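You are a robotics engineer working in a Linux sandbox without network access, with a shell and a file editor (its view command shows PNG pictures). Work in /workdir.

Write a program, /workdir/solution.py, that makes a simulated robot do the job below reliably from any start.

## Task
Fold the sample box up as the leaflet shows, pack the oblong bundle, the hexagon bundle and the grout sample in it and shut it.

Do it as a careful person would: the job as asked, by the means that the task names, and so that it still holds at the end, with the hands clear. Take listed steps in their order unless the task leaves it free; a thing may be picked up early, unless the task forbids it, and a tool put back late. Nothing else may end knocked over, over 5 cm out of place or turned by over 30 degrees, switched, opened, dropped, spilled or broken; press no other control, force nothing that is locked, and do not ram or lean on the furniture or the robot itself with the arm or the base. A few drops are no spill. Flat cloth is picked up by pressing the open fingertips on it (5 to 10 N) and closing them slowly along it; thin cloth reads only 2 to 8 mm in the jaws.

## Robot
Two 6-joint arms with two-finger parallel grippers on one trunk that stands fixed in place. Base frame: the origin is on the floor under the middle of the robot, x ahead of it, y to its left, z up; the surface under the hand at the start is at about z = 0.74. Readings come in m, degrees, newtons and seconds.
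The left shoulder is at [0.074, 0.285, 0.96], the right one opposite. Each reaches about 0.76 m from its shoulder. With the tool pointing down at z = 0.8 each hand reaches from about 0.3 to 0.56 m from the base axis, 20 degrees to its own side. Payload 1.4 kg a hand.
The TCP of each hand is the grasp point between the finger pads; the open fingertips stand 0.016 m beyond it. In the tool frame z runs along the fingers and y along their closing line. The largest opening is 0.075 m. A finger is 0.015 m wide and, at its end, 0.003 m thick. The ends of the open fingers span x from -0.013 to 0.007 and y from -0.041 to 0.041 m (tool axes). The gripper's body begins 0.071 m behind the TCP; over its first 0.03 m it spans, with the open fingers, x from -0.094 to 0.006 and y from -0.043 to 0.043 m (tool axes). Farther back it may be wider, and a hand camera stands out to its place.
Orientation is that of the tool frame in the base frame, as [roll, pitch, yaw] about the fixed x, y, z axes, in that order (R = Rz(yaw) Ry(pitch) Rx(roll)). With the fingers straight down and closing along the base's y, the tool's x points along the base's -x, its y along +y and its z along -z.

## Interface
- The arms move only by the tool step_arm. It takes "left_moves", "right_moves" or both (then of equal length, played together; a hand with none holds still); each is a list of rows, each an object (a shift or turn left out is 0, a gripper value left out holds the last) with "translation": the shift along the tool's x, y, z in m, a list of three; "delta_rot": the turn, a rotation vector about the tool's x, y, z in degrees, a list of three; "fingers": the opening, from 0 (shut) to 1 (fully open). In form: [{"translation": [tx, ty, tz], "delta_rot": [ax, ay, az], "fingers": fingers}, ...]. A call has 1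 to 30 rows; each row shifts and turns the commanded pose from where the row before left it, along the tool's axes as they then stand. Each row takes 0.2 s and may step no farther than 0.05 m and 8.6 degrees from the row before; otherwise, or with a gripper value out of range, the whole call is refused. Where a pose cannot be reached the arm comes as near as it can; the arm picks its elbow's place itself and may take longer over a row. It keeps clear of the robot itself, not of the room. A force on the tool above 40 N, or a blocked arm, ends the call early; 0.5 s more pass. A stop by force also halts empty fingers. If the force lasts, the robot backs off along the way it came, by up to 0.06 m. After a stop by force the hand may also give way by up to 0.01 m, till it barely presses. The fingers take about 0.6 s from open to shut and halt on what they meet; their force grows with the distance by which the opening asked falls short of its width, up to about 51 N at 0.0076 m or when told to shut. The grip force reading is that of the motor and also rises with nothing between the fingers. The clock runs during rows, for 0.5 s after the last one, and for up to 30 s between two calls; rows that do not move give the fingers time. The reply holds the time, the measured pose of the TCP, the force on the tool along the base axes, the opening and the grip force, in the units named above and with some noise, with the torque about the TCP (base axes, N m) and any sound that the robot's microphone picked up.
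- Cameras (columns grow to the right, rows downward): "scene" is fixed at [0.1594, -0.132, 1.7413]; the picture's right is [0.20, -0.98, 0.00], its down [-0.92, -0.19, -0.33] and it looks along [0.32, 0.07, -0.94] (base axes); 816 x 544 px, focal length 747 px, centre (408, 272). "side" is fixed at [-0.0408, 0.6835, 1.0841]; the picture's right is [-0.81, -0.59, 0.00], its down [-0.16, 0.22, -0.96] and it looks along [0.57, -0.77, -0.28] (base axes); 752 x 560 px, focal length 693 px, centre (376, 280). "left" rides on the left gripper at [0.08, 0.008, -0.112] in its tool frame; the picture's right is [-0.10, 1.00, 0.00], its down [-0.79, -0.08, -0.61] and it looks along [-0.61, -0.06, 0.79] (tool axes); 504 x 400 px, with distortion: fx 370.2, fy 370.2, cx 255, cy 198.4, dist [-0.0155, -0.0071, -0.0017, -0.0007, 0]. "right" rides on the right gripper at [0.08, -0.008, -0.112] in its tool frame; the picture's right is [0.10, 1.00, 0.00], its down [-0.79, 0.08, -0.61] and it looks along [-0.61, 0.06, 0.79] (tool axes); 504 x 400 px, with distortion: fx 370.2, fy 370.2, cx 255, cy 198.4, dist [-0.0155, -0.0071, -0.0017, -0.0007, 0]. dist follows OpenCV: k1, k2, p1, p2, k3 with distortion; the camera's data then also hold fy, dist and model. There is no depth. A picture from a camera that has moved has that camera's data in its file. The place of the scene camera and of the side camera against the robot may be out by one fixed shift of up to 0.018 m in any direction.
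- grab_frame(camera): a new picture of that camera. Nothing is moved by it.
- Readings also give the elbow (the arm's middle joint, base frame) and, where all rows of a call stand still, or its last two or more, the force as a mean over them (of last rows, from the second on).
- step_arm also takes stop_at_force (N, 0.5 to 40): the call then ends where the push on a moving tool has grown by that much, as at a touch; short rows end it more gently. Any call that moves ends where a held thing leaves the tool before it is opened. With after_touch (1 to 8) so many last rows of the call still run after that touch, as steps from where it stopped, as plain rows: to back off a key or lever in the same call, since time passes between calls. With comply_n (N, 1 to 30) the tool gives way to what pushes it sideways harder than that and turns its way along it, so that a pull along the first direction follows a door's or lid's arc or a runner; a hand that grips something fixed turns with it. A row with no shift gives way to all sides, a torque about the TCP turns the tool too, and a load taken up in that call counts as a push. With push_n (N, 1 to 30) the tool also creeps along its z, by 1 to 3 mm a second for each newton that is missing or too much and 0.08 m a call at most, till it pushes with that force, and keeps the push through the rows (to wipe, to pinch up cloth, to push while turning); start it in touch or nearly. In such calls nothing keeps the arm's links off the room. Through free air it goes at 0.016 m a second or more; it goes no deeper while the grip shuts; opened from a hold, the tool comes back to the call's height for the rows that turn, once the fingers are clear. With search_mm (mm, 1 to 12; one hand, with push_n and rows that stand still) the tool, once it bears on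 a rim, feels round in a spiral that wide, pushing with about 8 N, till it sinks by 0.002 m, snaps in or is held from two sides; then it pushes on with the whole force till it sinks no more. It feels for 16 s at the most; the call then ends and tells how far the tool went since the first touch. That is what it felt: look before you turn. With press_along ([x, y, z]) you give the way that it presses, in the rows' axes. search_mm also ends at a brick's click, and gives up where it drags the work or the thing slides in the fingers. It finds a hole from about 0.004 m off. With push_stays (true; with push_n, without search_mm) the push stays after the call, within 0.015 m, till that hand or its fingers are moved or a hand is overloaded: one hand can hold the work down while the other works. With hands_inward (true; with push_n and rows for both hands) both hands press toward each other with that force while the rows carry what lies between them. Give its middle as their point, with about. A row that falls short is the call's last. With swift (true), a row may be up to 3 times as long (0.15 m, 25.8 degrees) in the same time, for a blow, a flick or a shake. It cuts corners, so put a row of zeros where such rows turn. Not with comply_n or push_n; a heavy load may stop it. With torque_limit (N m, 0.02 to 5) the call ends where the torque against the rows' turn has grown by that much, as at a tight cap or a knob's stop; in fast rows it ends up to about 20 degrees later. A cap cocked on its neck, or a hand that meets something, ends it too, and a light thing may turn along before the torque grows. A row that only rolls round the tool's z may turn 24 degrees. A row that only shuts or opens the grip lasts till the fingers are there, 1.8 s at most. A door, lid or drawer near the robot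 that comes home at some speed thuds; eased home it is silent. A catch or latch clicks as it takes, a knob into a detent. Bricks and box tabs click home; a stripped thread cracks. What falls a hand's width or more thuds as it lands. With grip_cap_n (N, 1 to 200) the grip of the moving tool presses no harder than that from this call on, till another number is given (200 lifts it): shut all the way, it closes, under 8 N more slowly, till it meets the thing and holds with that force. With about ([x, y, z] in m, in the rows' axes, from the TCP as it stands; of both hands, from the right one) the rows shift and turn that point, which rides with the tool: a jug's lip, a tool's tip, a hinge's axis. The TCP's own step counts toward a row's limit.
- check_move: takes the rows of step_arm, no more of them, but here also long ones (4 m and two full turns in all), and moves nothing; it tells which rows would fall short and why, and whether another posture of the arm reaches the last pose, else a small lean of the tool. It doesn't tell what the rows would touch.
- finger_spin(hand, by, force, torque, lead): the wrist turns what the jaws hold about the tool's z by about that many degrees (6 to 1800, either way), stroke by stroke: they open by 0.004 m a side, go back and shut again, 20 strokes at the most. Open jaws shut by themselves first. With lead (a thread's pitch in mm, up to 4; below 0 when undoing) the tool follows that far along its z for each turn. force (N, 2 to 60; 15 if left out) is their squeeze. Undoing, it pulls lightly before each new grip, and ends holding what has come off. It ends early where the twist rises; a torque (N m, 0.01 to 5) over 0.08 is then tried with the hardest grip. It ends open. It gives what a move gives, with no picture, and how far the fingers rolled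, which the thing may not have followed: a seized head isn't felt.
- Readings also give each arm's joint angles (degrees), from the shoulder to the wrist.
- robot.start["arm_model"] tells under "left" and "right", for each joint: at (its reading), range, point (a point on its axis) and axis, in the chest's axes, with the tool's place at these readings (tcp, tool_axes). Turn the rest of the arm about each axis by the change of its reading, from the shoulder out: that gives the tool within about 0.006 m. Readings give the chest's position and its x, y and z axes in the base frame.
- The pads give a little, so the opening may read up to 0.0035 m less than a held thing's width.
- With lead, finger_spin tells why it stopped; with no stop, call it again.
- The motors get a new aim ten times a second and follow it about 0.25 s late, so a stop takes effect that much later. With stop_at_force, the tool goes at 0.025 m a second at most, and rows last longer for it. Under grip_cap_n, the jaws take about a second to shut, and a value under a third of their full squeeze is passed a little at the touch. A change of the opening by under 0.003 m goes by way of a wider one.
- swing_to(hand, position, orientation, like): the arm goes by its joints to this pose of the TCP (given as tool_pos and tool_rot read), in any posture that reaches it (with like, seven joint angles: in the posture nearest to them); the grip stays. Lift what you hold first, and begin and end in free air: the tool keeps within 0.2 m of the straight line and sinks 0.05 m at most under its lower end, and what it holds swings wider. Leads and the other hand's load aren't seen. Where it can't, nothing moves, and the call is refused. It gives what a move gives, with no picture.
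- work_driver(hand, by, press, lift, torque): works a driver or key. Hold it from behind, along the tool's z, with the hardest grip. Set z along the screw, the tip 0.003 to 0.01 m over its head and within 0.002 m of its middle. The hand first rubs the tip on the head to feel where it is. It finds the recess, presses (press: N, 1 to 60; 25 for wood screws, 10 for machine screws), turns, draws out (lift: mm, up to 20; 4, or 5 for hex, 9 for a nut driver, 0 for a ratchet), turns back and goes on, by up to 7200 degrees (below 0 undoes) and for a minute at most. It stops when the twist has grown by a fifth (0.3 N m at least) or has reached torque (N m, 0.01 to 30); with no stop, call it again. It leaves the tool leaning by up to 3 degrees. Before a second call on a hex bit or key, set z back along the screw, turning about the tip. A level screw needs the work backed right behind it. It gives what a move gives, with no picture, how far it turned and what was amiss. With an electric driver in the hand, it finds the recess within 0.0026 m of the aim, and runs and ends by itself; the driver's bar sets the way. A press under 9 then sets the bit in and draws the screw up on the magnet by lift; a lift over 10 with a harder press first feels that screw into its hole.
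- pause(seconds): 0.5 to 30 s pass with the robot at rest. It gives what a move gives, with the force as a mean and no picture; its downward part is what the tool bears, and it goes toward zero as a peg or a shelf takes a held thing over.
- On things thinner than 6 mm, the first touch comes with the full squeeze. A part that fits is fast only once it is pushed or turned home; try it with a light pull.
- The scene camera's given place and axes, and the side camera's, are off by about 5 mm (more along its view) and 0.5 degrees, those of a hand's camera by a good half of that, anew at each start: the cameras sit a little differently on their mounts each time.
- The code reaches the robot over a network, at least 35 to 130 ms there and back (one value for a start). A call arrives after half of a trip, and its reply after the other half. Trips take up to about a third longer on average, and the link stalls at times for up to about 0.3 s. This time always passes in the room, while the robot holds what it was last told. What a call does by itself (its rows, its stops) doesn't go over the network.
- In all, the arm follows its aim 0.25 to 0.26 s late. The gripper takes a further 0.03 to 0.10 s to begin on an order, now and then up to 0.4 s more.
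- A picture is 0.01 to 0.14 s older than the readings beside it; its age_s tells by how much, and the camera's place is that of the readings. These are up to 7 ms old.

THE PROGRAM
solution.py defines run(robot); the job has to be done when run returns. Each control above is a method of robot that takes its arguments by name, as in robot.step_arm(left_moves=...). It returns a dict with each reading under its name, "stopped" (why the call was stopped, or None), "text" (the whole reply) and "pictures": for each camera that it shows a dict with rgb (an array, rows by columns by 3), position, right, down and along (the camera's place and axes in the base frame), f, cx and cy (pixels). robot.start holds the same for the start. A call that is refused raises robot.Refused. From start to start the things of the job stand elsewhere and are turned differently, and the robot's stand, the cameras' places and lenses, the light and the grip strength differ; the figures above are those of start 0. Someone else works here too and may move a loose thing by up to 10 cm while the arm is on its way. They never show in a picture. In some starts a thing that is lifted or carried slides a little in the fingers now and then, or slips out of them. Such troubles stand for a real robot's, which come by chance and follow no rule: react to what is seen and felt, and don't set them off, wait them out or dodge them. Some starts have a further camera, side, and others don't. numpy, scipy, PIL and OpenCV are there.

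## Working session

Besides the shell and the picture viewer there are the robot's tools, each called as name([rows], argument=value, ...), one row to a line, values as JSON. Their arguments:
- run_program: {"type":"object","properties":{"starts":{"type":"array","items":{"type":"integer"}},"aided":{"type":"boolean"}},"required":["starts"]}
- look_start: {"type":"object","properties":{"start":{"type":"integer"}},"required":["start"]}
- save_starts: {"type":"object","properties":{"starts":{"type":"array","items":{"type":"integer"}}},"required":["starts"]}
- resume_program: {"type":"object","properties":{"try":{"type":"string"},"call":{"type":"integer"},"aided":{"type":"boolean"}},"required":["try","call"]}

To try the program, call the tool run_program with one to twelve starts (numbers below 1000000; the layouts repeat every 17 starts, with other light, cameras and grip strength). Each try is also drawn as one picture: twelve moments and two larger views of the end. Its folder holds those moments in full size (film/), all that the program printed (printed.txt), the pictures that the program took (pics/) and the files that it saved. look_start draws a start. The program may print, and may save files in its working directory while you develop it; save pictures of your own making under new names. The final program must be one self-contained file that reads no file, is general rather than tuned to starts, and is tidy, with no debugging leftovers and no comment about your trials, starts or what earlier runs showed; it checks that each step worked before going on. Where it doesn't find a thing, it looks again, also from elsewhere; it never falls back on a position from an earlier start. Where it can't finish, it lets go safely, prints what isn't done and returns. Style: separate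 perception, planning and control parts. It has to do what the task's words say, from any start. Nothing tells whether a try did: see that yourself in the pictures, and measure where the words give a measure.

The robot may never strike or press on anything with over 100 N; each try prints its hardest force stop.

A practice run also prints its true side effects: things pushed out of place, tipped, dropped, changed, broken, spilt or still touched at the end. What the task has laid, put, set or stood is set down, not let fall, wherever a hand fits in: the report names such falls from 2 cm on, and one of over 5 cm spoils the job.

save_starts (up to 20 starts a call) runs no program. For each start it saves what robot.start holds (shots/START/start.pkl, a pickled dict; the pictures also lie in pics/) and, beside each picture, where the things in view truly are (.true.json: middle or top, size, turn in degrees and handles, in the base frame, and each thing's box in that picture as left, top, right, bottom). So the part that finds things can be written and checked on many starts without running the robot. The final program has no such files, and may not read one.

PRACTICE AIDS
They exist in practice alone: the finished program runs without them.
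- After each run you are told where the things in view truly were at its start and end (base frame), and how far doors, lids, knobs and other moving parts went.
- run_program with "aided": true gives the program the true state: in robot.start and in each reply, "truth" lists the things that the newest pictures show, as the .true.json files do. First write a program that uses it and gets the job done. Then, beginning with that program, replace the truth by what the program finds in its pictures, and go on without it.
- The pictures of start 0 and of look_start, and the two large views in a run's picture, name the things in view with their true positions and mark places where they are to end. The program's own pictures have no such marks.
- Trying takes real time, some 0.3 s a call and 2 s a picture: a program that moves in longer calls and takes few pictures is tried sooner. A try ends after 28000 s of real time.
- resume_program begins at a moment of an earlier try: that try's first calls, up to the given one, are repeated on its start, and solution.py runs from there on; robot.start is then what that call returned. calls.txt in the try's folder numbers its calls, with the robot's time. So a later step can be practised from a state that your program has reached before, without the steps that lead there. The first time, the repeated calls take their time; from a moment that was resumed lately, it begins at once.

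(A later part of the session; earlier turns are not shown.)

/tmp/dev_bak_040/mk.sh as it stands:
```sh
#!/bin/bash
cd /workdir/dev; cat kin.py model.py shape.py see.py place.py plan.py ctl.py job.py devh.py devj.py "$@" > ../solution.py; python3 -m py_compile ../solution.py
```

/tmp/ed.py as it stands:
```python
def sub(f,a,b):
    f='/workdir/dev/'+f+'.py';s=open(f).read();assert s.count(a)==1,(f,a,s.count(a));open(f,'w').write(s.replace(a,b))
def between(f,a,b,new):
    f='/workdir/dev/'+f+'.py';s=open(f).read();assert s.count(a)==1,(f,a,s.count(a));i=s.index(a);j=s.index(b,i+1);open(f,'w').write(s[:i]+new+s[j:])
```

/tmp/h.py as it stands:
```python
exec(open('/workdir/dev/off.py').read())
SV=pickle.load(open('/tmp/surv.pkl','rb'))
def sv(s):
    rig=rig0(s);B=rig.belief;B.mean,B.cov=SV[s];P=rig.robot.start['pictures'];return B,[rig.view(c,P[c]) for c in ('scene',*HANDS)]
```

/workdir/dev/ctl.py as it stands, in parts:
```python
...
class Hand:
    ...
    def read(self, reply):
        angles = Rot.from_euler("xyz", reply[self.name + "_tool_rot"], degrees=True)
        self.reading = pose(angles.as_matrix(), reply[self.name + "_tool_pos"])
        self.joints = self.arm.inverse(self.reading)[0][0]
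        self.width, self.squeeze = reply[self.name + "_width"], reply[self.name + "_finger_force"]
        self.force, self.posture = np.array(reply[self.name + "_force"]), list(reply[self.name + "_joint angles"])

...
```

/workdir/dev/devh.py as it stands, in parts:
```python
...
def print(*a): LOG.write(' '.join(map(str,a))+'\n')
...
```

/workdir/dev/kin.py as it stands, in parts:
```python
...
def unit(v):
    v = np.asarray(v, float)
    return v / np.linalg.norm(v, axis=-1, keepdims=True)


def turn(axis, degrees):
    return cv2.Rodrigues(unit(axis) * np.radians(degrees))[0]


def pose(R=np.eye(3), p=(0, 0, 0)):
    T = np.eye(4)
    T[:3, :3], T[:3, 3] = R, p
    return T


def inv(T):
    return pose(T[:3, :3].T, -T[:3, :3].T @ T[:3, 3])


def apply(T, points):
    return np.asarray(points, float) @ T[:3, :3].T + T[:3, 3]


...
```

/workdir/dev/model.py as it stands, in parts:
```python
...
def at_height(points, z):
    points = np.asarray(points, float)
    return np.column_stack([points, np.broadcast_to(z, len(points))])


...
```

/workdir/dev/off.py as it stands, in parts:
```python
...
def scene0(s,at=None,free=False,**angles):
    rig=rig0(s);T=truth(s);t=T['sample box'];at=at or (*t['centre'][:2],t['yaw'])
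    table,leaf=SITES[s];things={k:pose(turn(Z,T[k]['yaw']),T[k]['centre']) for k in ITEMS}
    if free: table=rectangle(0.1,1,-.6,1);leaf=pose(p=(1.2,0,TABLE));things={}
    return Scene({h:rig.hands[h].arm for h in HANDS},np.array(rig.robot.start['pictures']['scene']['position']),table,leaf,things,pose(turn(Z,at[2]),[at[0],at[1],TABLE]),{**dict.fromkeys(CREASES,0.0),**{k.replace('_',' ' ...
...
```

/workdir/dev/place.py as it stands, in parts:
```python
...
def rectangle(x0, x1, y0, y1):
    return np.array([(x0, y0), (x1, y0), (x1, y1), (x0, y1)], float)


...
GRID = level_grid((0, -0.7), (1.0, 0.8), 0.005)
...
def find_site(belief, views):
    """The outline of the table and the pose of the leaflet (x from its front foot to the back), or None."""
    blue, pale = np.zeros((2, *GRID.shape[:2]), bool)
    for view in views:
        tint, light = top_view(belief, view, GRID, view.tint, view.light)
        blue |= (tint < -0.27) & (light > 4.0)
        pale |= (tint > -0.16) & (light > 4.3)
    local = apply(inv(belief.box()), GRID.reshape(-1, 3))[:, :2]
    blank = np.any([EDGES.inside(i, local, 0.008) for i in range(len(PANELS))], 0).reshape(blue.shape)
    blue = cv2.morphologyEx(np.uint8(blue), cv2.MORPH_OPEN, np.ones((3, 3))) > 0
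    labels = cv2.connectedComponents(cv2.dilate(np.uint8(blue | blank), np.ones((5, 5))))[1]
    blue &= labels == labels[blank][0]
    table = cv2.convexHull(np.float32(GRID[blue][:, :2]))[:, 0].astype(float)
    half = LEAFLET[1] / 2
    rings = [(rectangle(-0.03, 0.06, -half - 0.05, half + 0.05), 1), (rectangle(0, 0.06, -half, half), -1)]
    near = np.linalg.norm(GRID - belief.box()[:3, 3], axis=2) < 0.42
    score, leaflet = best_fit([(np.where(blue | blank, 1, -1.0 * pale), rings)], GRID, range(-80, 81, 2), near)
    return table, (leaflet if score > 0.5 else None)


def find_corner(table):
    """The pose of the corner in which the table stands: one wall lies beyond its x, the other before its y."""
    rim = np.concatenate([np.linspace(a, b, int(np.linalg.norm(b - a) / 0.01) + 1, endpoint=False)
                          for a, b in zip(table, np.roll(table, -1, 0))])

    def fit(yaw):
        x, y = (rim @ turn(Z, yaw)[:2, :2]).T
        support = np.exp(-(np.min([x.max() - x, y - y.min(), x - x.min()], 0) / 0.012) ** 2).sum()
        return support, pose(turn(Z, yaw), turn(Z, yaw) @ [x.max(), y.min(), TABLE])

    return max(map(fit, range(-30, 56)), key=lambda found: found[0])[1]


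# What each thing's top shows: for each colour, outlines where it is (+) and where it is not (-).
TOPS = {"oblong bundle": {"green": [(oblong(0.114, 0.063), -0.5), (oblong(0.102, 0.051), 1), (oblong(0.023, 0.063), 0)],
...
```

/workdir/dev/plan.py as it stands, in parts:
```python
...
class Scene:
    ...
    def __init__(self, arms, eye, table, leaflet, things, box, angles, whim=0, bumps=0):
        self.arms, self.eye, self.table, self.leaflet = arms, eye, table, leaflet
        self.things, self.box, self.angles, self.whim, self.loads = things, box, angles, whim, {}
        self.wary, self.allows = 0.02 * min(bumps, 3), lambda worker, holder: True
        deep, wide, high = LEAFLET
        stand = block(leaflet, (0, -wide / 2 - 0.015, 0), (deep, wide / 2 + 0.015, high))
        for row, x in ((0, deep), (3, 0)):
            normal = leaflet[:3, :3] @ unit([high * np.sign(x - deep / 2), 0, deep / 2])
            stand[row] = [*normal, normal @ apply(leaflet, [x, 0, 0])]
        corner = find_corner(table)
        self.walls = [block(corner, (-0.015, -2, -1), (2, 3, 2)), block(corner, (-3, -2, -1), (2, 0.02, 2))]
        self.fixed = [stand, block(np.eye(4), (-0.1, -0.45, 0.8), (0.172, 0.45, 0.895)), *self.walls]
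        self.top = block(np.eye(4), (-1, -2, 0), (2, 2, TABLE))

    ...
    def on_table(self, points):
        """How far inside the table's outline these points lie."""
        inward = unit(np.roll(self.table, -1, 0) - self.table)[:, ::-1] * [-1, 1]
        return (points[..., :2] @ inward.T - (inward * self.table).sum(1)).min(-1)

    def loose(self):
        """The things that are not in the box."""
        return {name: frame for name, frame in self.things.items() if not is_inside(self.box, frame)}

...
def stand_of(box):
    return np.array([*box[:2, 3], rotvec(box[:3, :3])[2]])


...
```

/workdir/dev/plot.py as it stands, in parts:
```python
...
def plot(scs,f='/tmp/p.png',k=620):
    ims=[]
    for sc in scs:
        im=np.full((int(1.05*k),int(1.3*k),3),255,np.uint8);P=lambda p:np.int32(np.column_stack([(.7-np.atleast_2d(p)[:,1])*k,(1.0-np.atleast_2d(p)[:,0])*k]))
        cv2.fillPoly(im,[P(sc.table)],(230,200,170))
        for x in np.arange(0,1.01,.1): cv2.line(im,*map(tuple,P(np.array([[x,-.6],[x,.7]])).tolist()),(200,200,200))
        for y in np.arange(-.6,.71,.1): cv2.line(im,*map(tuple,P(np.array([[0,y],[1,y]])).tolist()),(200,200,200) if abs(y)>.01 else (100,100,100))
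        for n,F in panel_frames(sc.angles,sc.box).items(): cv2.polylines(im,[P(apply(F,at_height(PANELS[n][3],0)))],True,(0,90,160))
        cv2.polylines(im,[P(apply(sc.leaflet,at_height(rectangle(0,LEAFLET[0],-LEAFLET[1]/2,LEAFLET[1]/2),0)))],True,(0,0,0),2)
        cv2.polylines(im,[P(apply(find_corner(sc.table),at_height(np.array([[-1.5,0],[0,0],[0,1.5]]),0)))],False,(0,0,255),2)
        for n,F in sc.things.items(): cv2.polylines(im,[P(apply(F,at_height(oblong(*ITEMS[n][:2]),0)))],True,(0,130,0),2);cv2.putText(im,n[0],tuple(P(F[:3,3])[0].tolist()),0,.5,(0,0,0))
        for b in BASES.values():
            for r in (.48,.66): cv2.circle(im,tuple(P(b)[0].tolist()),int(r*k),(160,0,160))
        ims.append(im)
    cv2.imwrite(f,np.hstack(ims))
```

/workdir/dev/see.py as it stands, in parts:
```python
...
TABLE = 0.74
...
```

View /tmp/p.png

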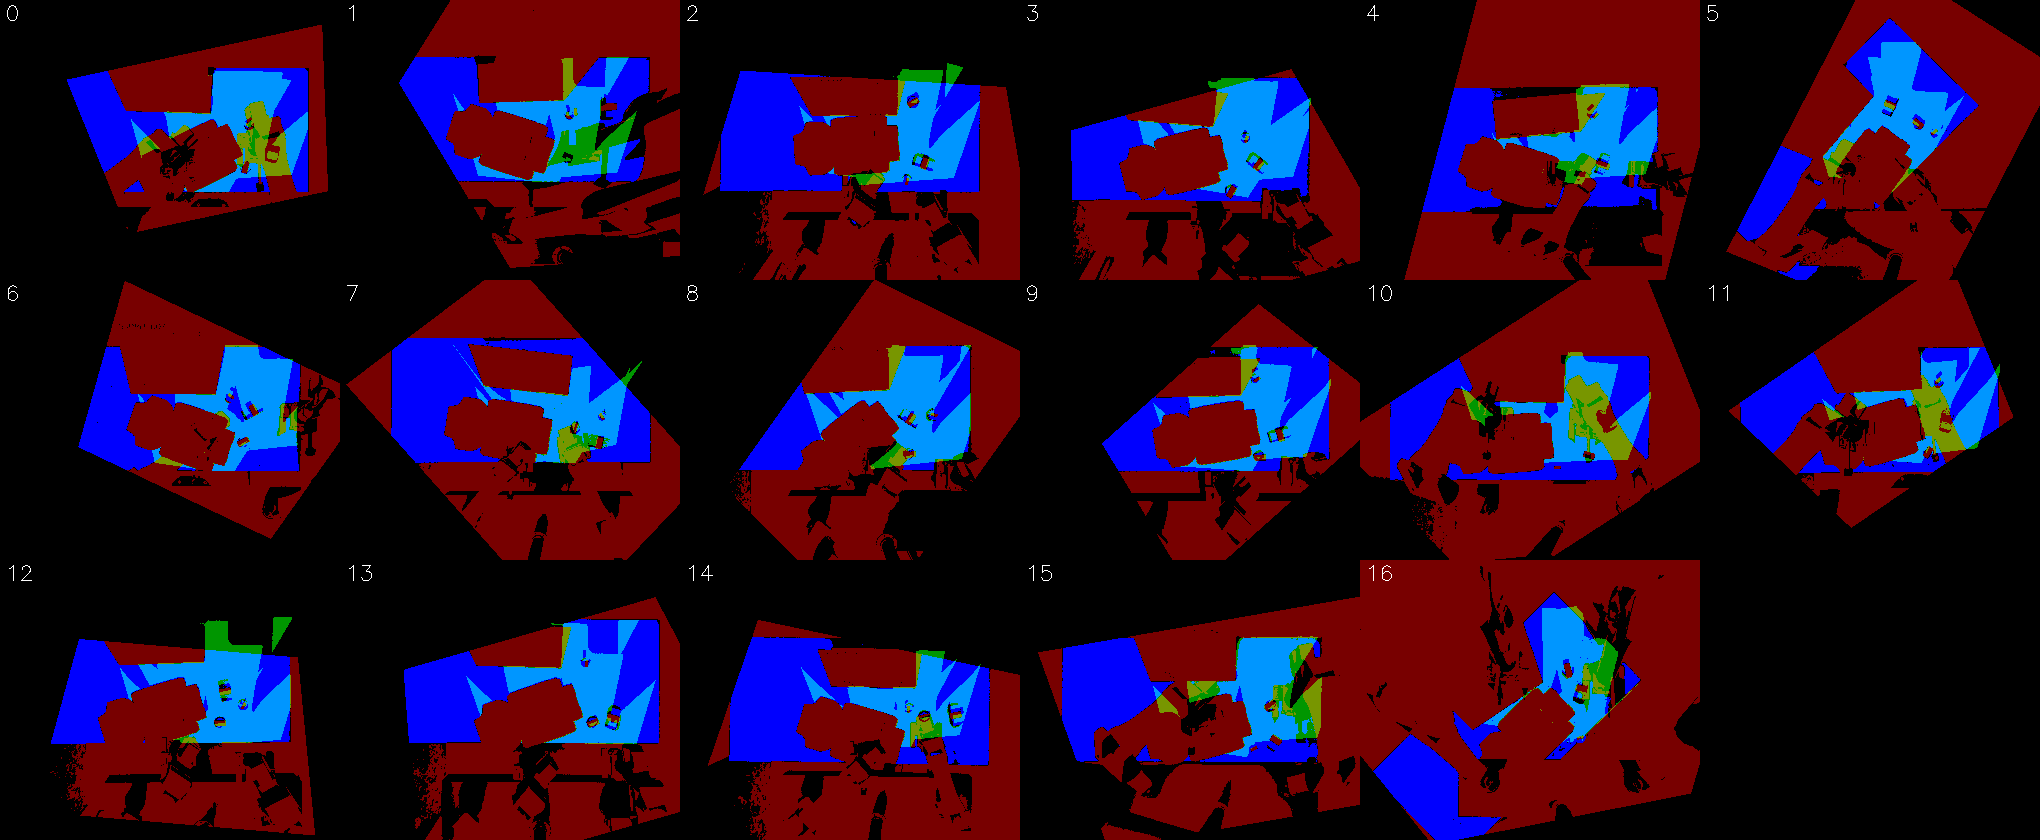

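```bash
cd /workdir/dev; python3 - <<'E'
exec(open('/tmp/ed.py').read())
sub('place','''    table = cv2.convexHull(np.float32(GRID[blue][:, :2]))[:, 0].astype(float)
''','''    table = fit_table(GRID[blue & (cv2.erode(np.uint8(blue), np.ones((3, 3))) == 0)])
''')
sub('place','"""The outline of the table and the pose','"""The table\'s pose and size, and the pose')
between('place','def find_corner(','# What each','''def fit_table(rim):
    """The rectangle around these points of its rim: the pose of its corner between the walls, and its size."""

    def fit(yaw):
        points = (rim @ turn(Z, yaw))[:, :2]
        low, high = np.percentile(points, (1, 99), axis=0)
        support = np.exp(-(np.abs(points[:, [0, 0, 1]] - [low[0], high[0], low[1]]).min(1) / 0.007) ** 2).sum()
        return support, pose(turn(Z, yaw), turn(Z, yaw) @ [high[0], low[1], TABLE]), high - low

    return max(map(fit, range(-50, 61)), key=lambda found: found[0])[1:]


''')
sub('plan','corner = find_corner(table)','corner = table[0]')
between('plan','        inward = unit(np.roll(self.table','    def loose(','''        corner, size = self.table
        inward = apply(inv(corner), points[..., :3])[..., :2] * [-1, 1]
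        return np.minimum(inward, size - inward).min(-1)

''')
s=open('/workdir/dev/plot.py').read()
s=s.replace("P(sc.table)","P(apply(sc.table[0],at_height(rectangle(-sc.table[1][0],0,0,sc.table[1][1]),0)))").replace("find_corner(sc.table)","sc.table[0]")
open('/workdir/dev/plot.py','w').write(s)
sub('off',"table=rectangle(0.1,1,-.6,1)","table=(pose(p=(1,-.6,TABLE)),np.array([.9,1.6]))")
E
cat > /tmp/g.py <<'E'
exec(open('/tmp/h.py').read())
out=[]
for s in range(17):
    B,V=sv(s);t,l=find_site(B,V);out.append((t,l));print(s,(stand_of(t[0])*[1000,1000,1]).round(),(1000*t[1]).round(),(stand_of(l)*[1000,1000,1]).round(),end=' | ')
pickle.dump(out,open('/workdir/dev/sites.pkl','wb'))
E
python3 /tmp/g.py; grep -n "def apply" -A6 kin.py
```

```text
0 [ 855. -540.    0.] [ 615. 1185.] [640. 155.   0.] | 1 [ 910. -545.    0.] [ 620. 1225.] [690.  95.   2.] | 2 [ 865. -500.    0.] [ 625. 1290.] [625. 125.   2.] | 3 [ 805. -445.    0.] [ 610. 1185.] [585. 245.  -4.] | 4 [ 788. -483.    2.] [ 615. 1173.] [525. 110.   6.] | 5 [1108.   43.   45.] [619. 919.] [560. 265.  50.] | 6 [ 865. -503.   -1.] [ 627. 1085.] [630. 130.   0.] | 7 [ 905. -550.    0.] [ 620. 1285.] [645.  70.  -6.] | 8 [ 870. -455.    0.] [ 620. 1130.] [640. 165.   4.] | 9 [ 865. -545.    0.] [ 620. 1112.] [620. 105.   2.] | 10 [ 830. -445.    0.] [ 630. 1215.] [590. 190.   0.] | 11 [ 861. -489.    1.] [ 614. 1284.] [645. 100.   2.] | 12 [ 890. -455.    0.] [ 610. 1185.] [685. 190.   2.] | 13 [ 895. -595.    0.] [ 615. 1269.] [670. 105.   0.] | 14 [ 790. -554.   -1.] [ 620. 1292.] [565.  30.   0.] | 15 [ 810. -505.    0.] [ 620. 1290.] [595. 135.   0.] | 16 [1052.   -4.   42.] [633. 870.] [465. 260.  34.] | 33:def apply(T, points):
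34-    return np.asarray(points, float) @ T[:3, :3].T + T[:3, 3]
35-
36-
37-def about(point, axis, degrees):
38-    R = turn(axis, degrees)
39-    return pose(R, np.asarray(point, float) - R @ point)
```

```bash
cd /workdir/dev && cat mk.sh && ./mk.sh && wc -l *.py ../solution.py && (time python3 fake.py 9 >/dev/null 2>&1); tail -2 /tmp/dry/log.txt | cut -c1-300
```

```text
#!/bin/bash
cd /workdir/dev; cat kin.py model.py shape.py see.py track.py place.py plan.py ctl.py job.py devh.py devj.py "$@" > ../solution.py; python3 -m py_compile ../solution.py
    20 an1.py
    42 an2.py
    17 an3.py
    20 an4.py
    26 an5.py
    29 an6.py
    25 an7.py
    27 an8.py
    13 calls.py
   206 ctl.py
    49 devh.py
    42 devj.py
    17 draw.py
    21 e1.py
    13 e10.py
    22 e11.py
    10 e12.py
    14 e13.py
     9 e14.py
    14 e15.py
    34 e16.py
    33 e17.py
    26 e18.py
    10 e19.py
    30 e2.py
    43 e20.py
    25 e3.py
    23 e4.py
    27 e5.py
    52 e6.py
    44 e7.py
    42 e8.py
    44 e9.py
    65 exp_base.py
    46 fake.py
    66 fing.py
    56 fit0.py
   719 job.py
   155 kin.py
    12 lerr.py
    23 map1.py
    96 model.py
    10 mont.py
    20 off.py
   122 place.py
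   800 plan.py
    16 plot.py
    87 replay.py
    11 rsum.py
   412 see.py
    42 shape.py
    41 sim.py
    12 t1.py
    11 t2.py
    10 t3.py
    11 t4.py
    12 t5.py
    11 t6.py
     8 t7.py
     6 t8.py
    12 tips.py
   148 track.py
    24 util.py
     9 wload.py
  2791 ../solution.py
  6933 total
PLAN 607 tuck 1.37 r c=1.30 at=-30.0 tilt=28 az=-180 x=180 | l c=0.07 at=-30.0 tilt=12 az=120 x=-150
DONE shutting the lid 649 t=995 cpu=132
real	1m41.322s
user	2m11.071s
sys	0m1.102s
```

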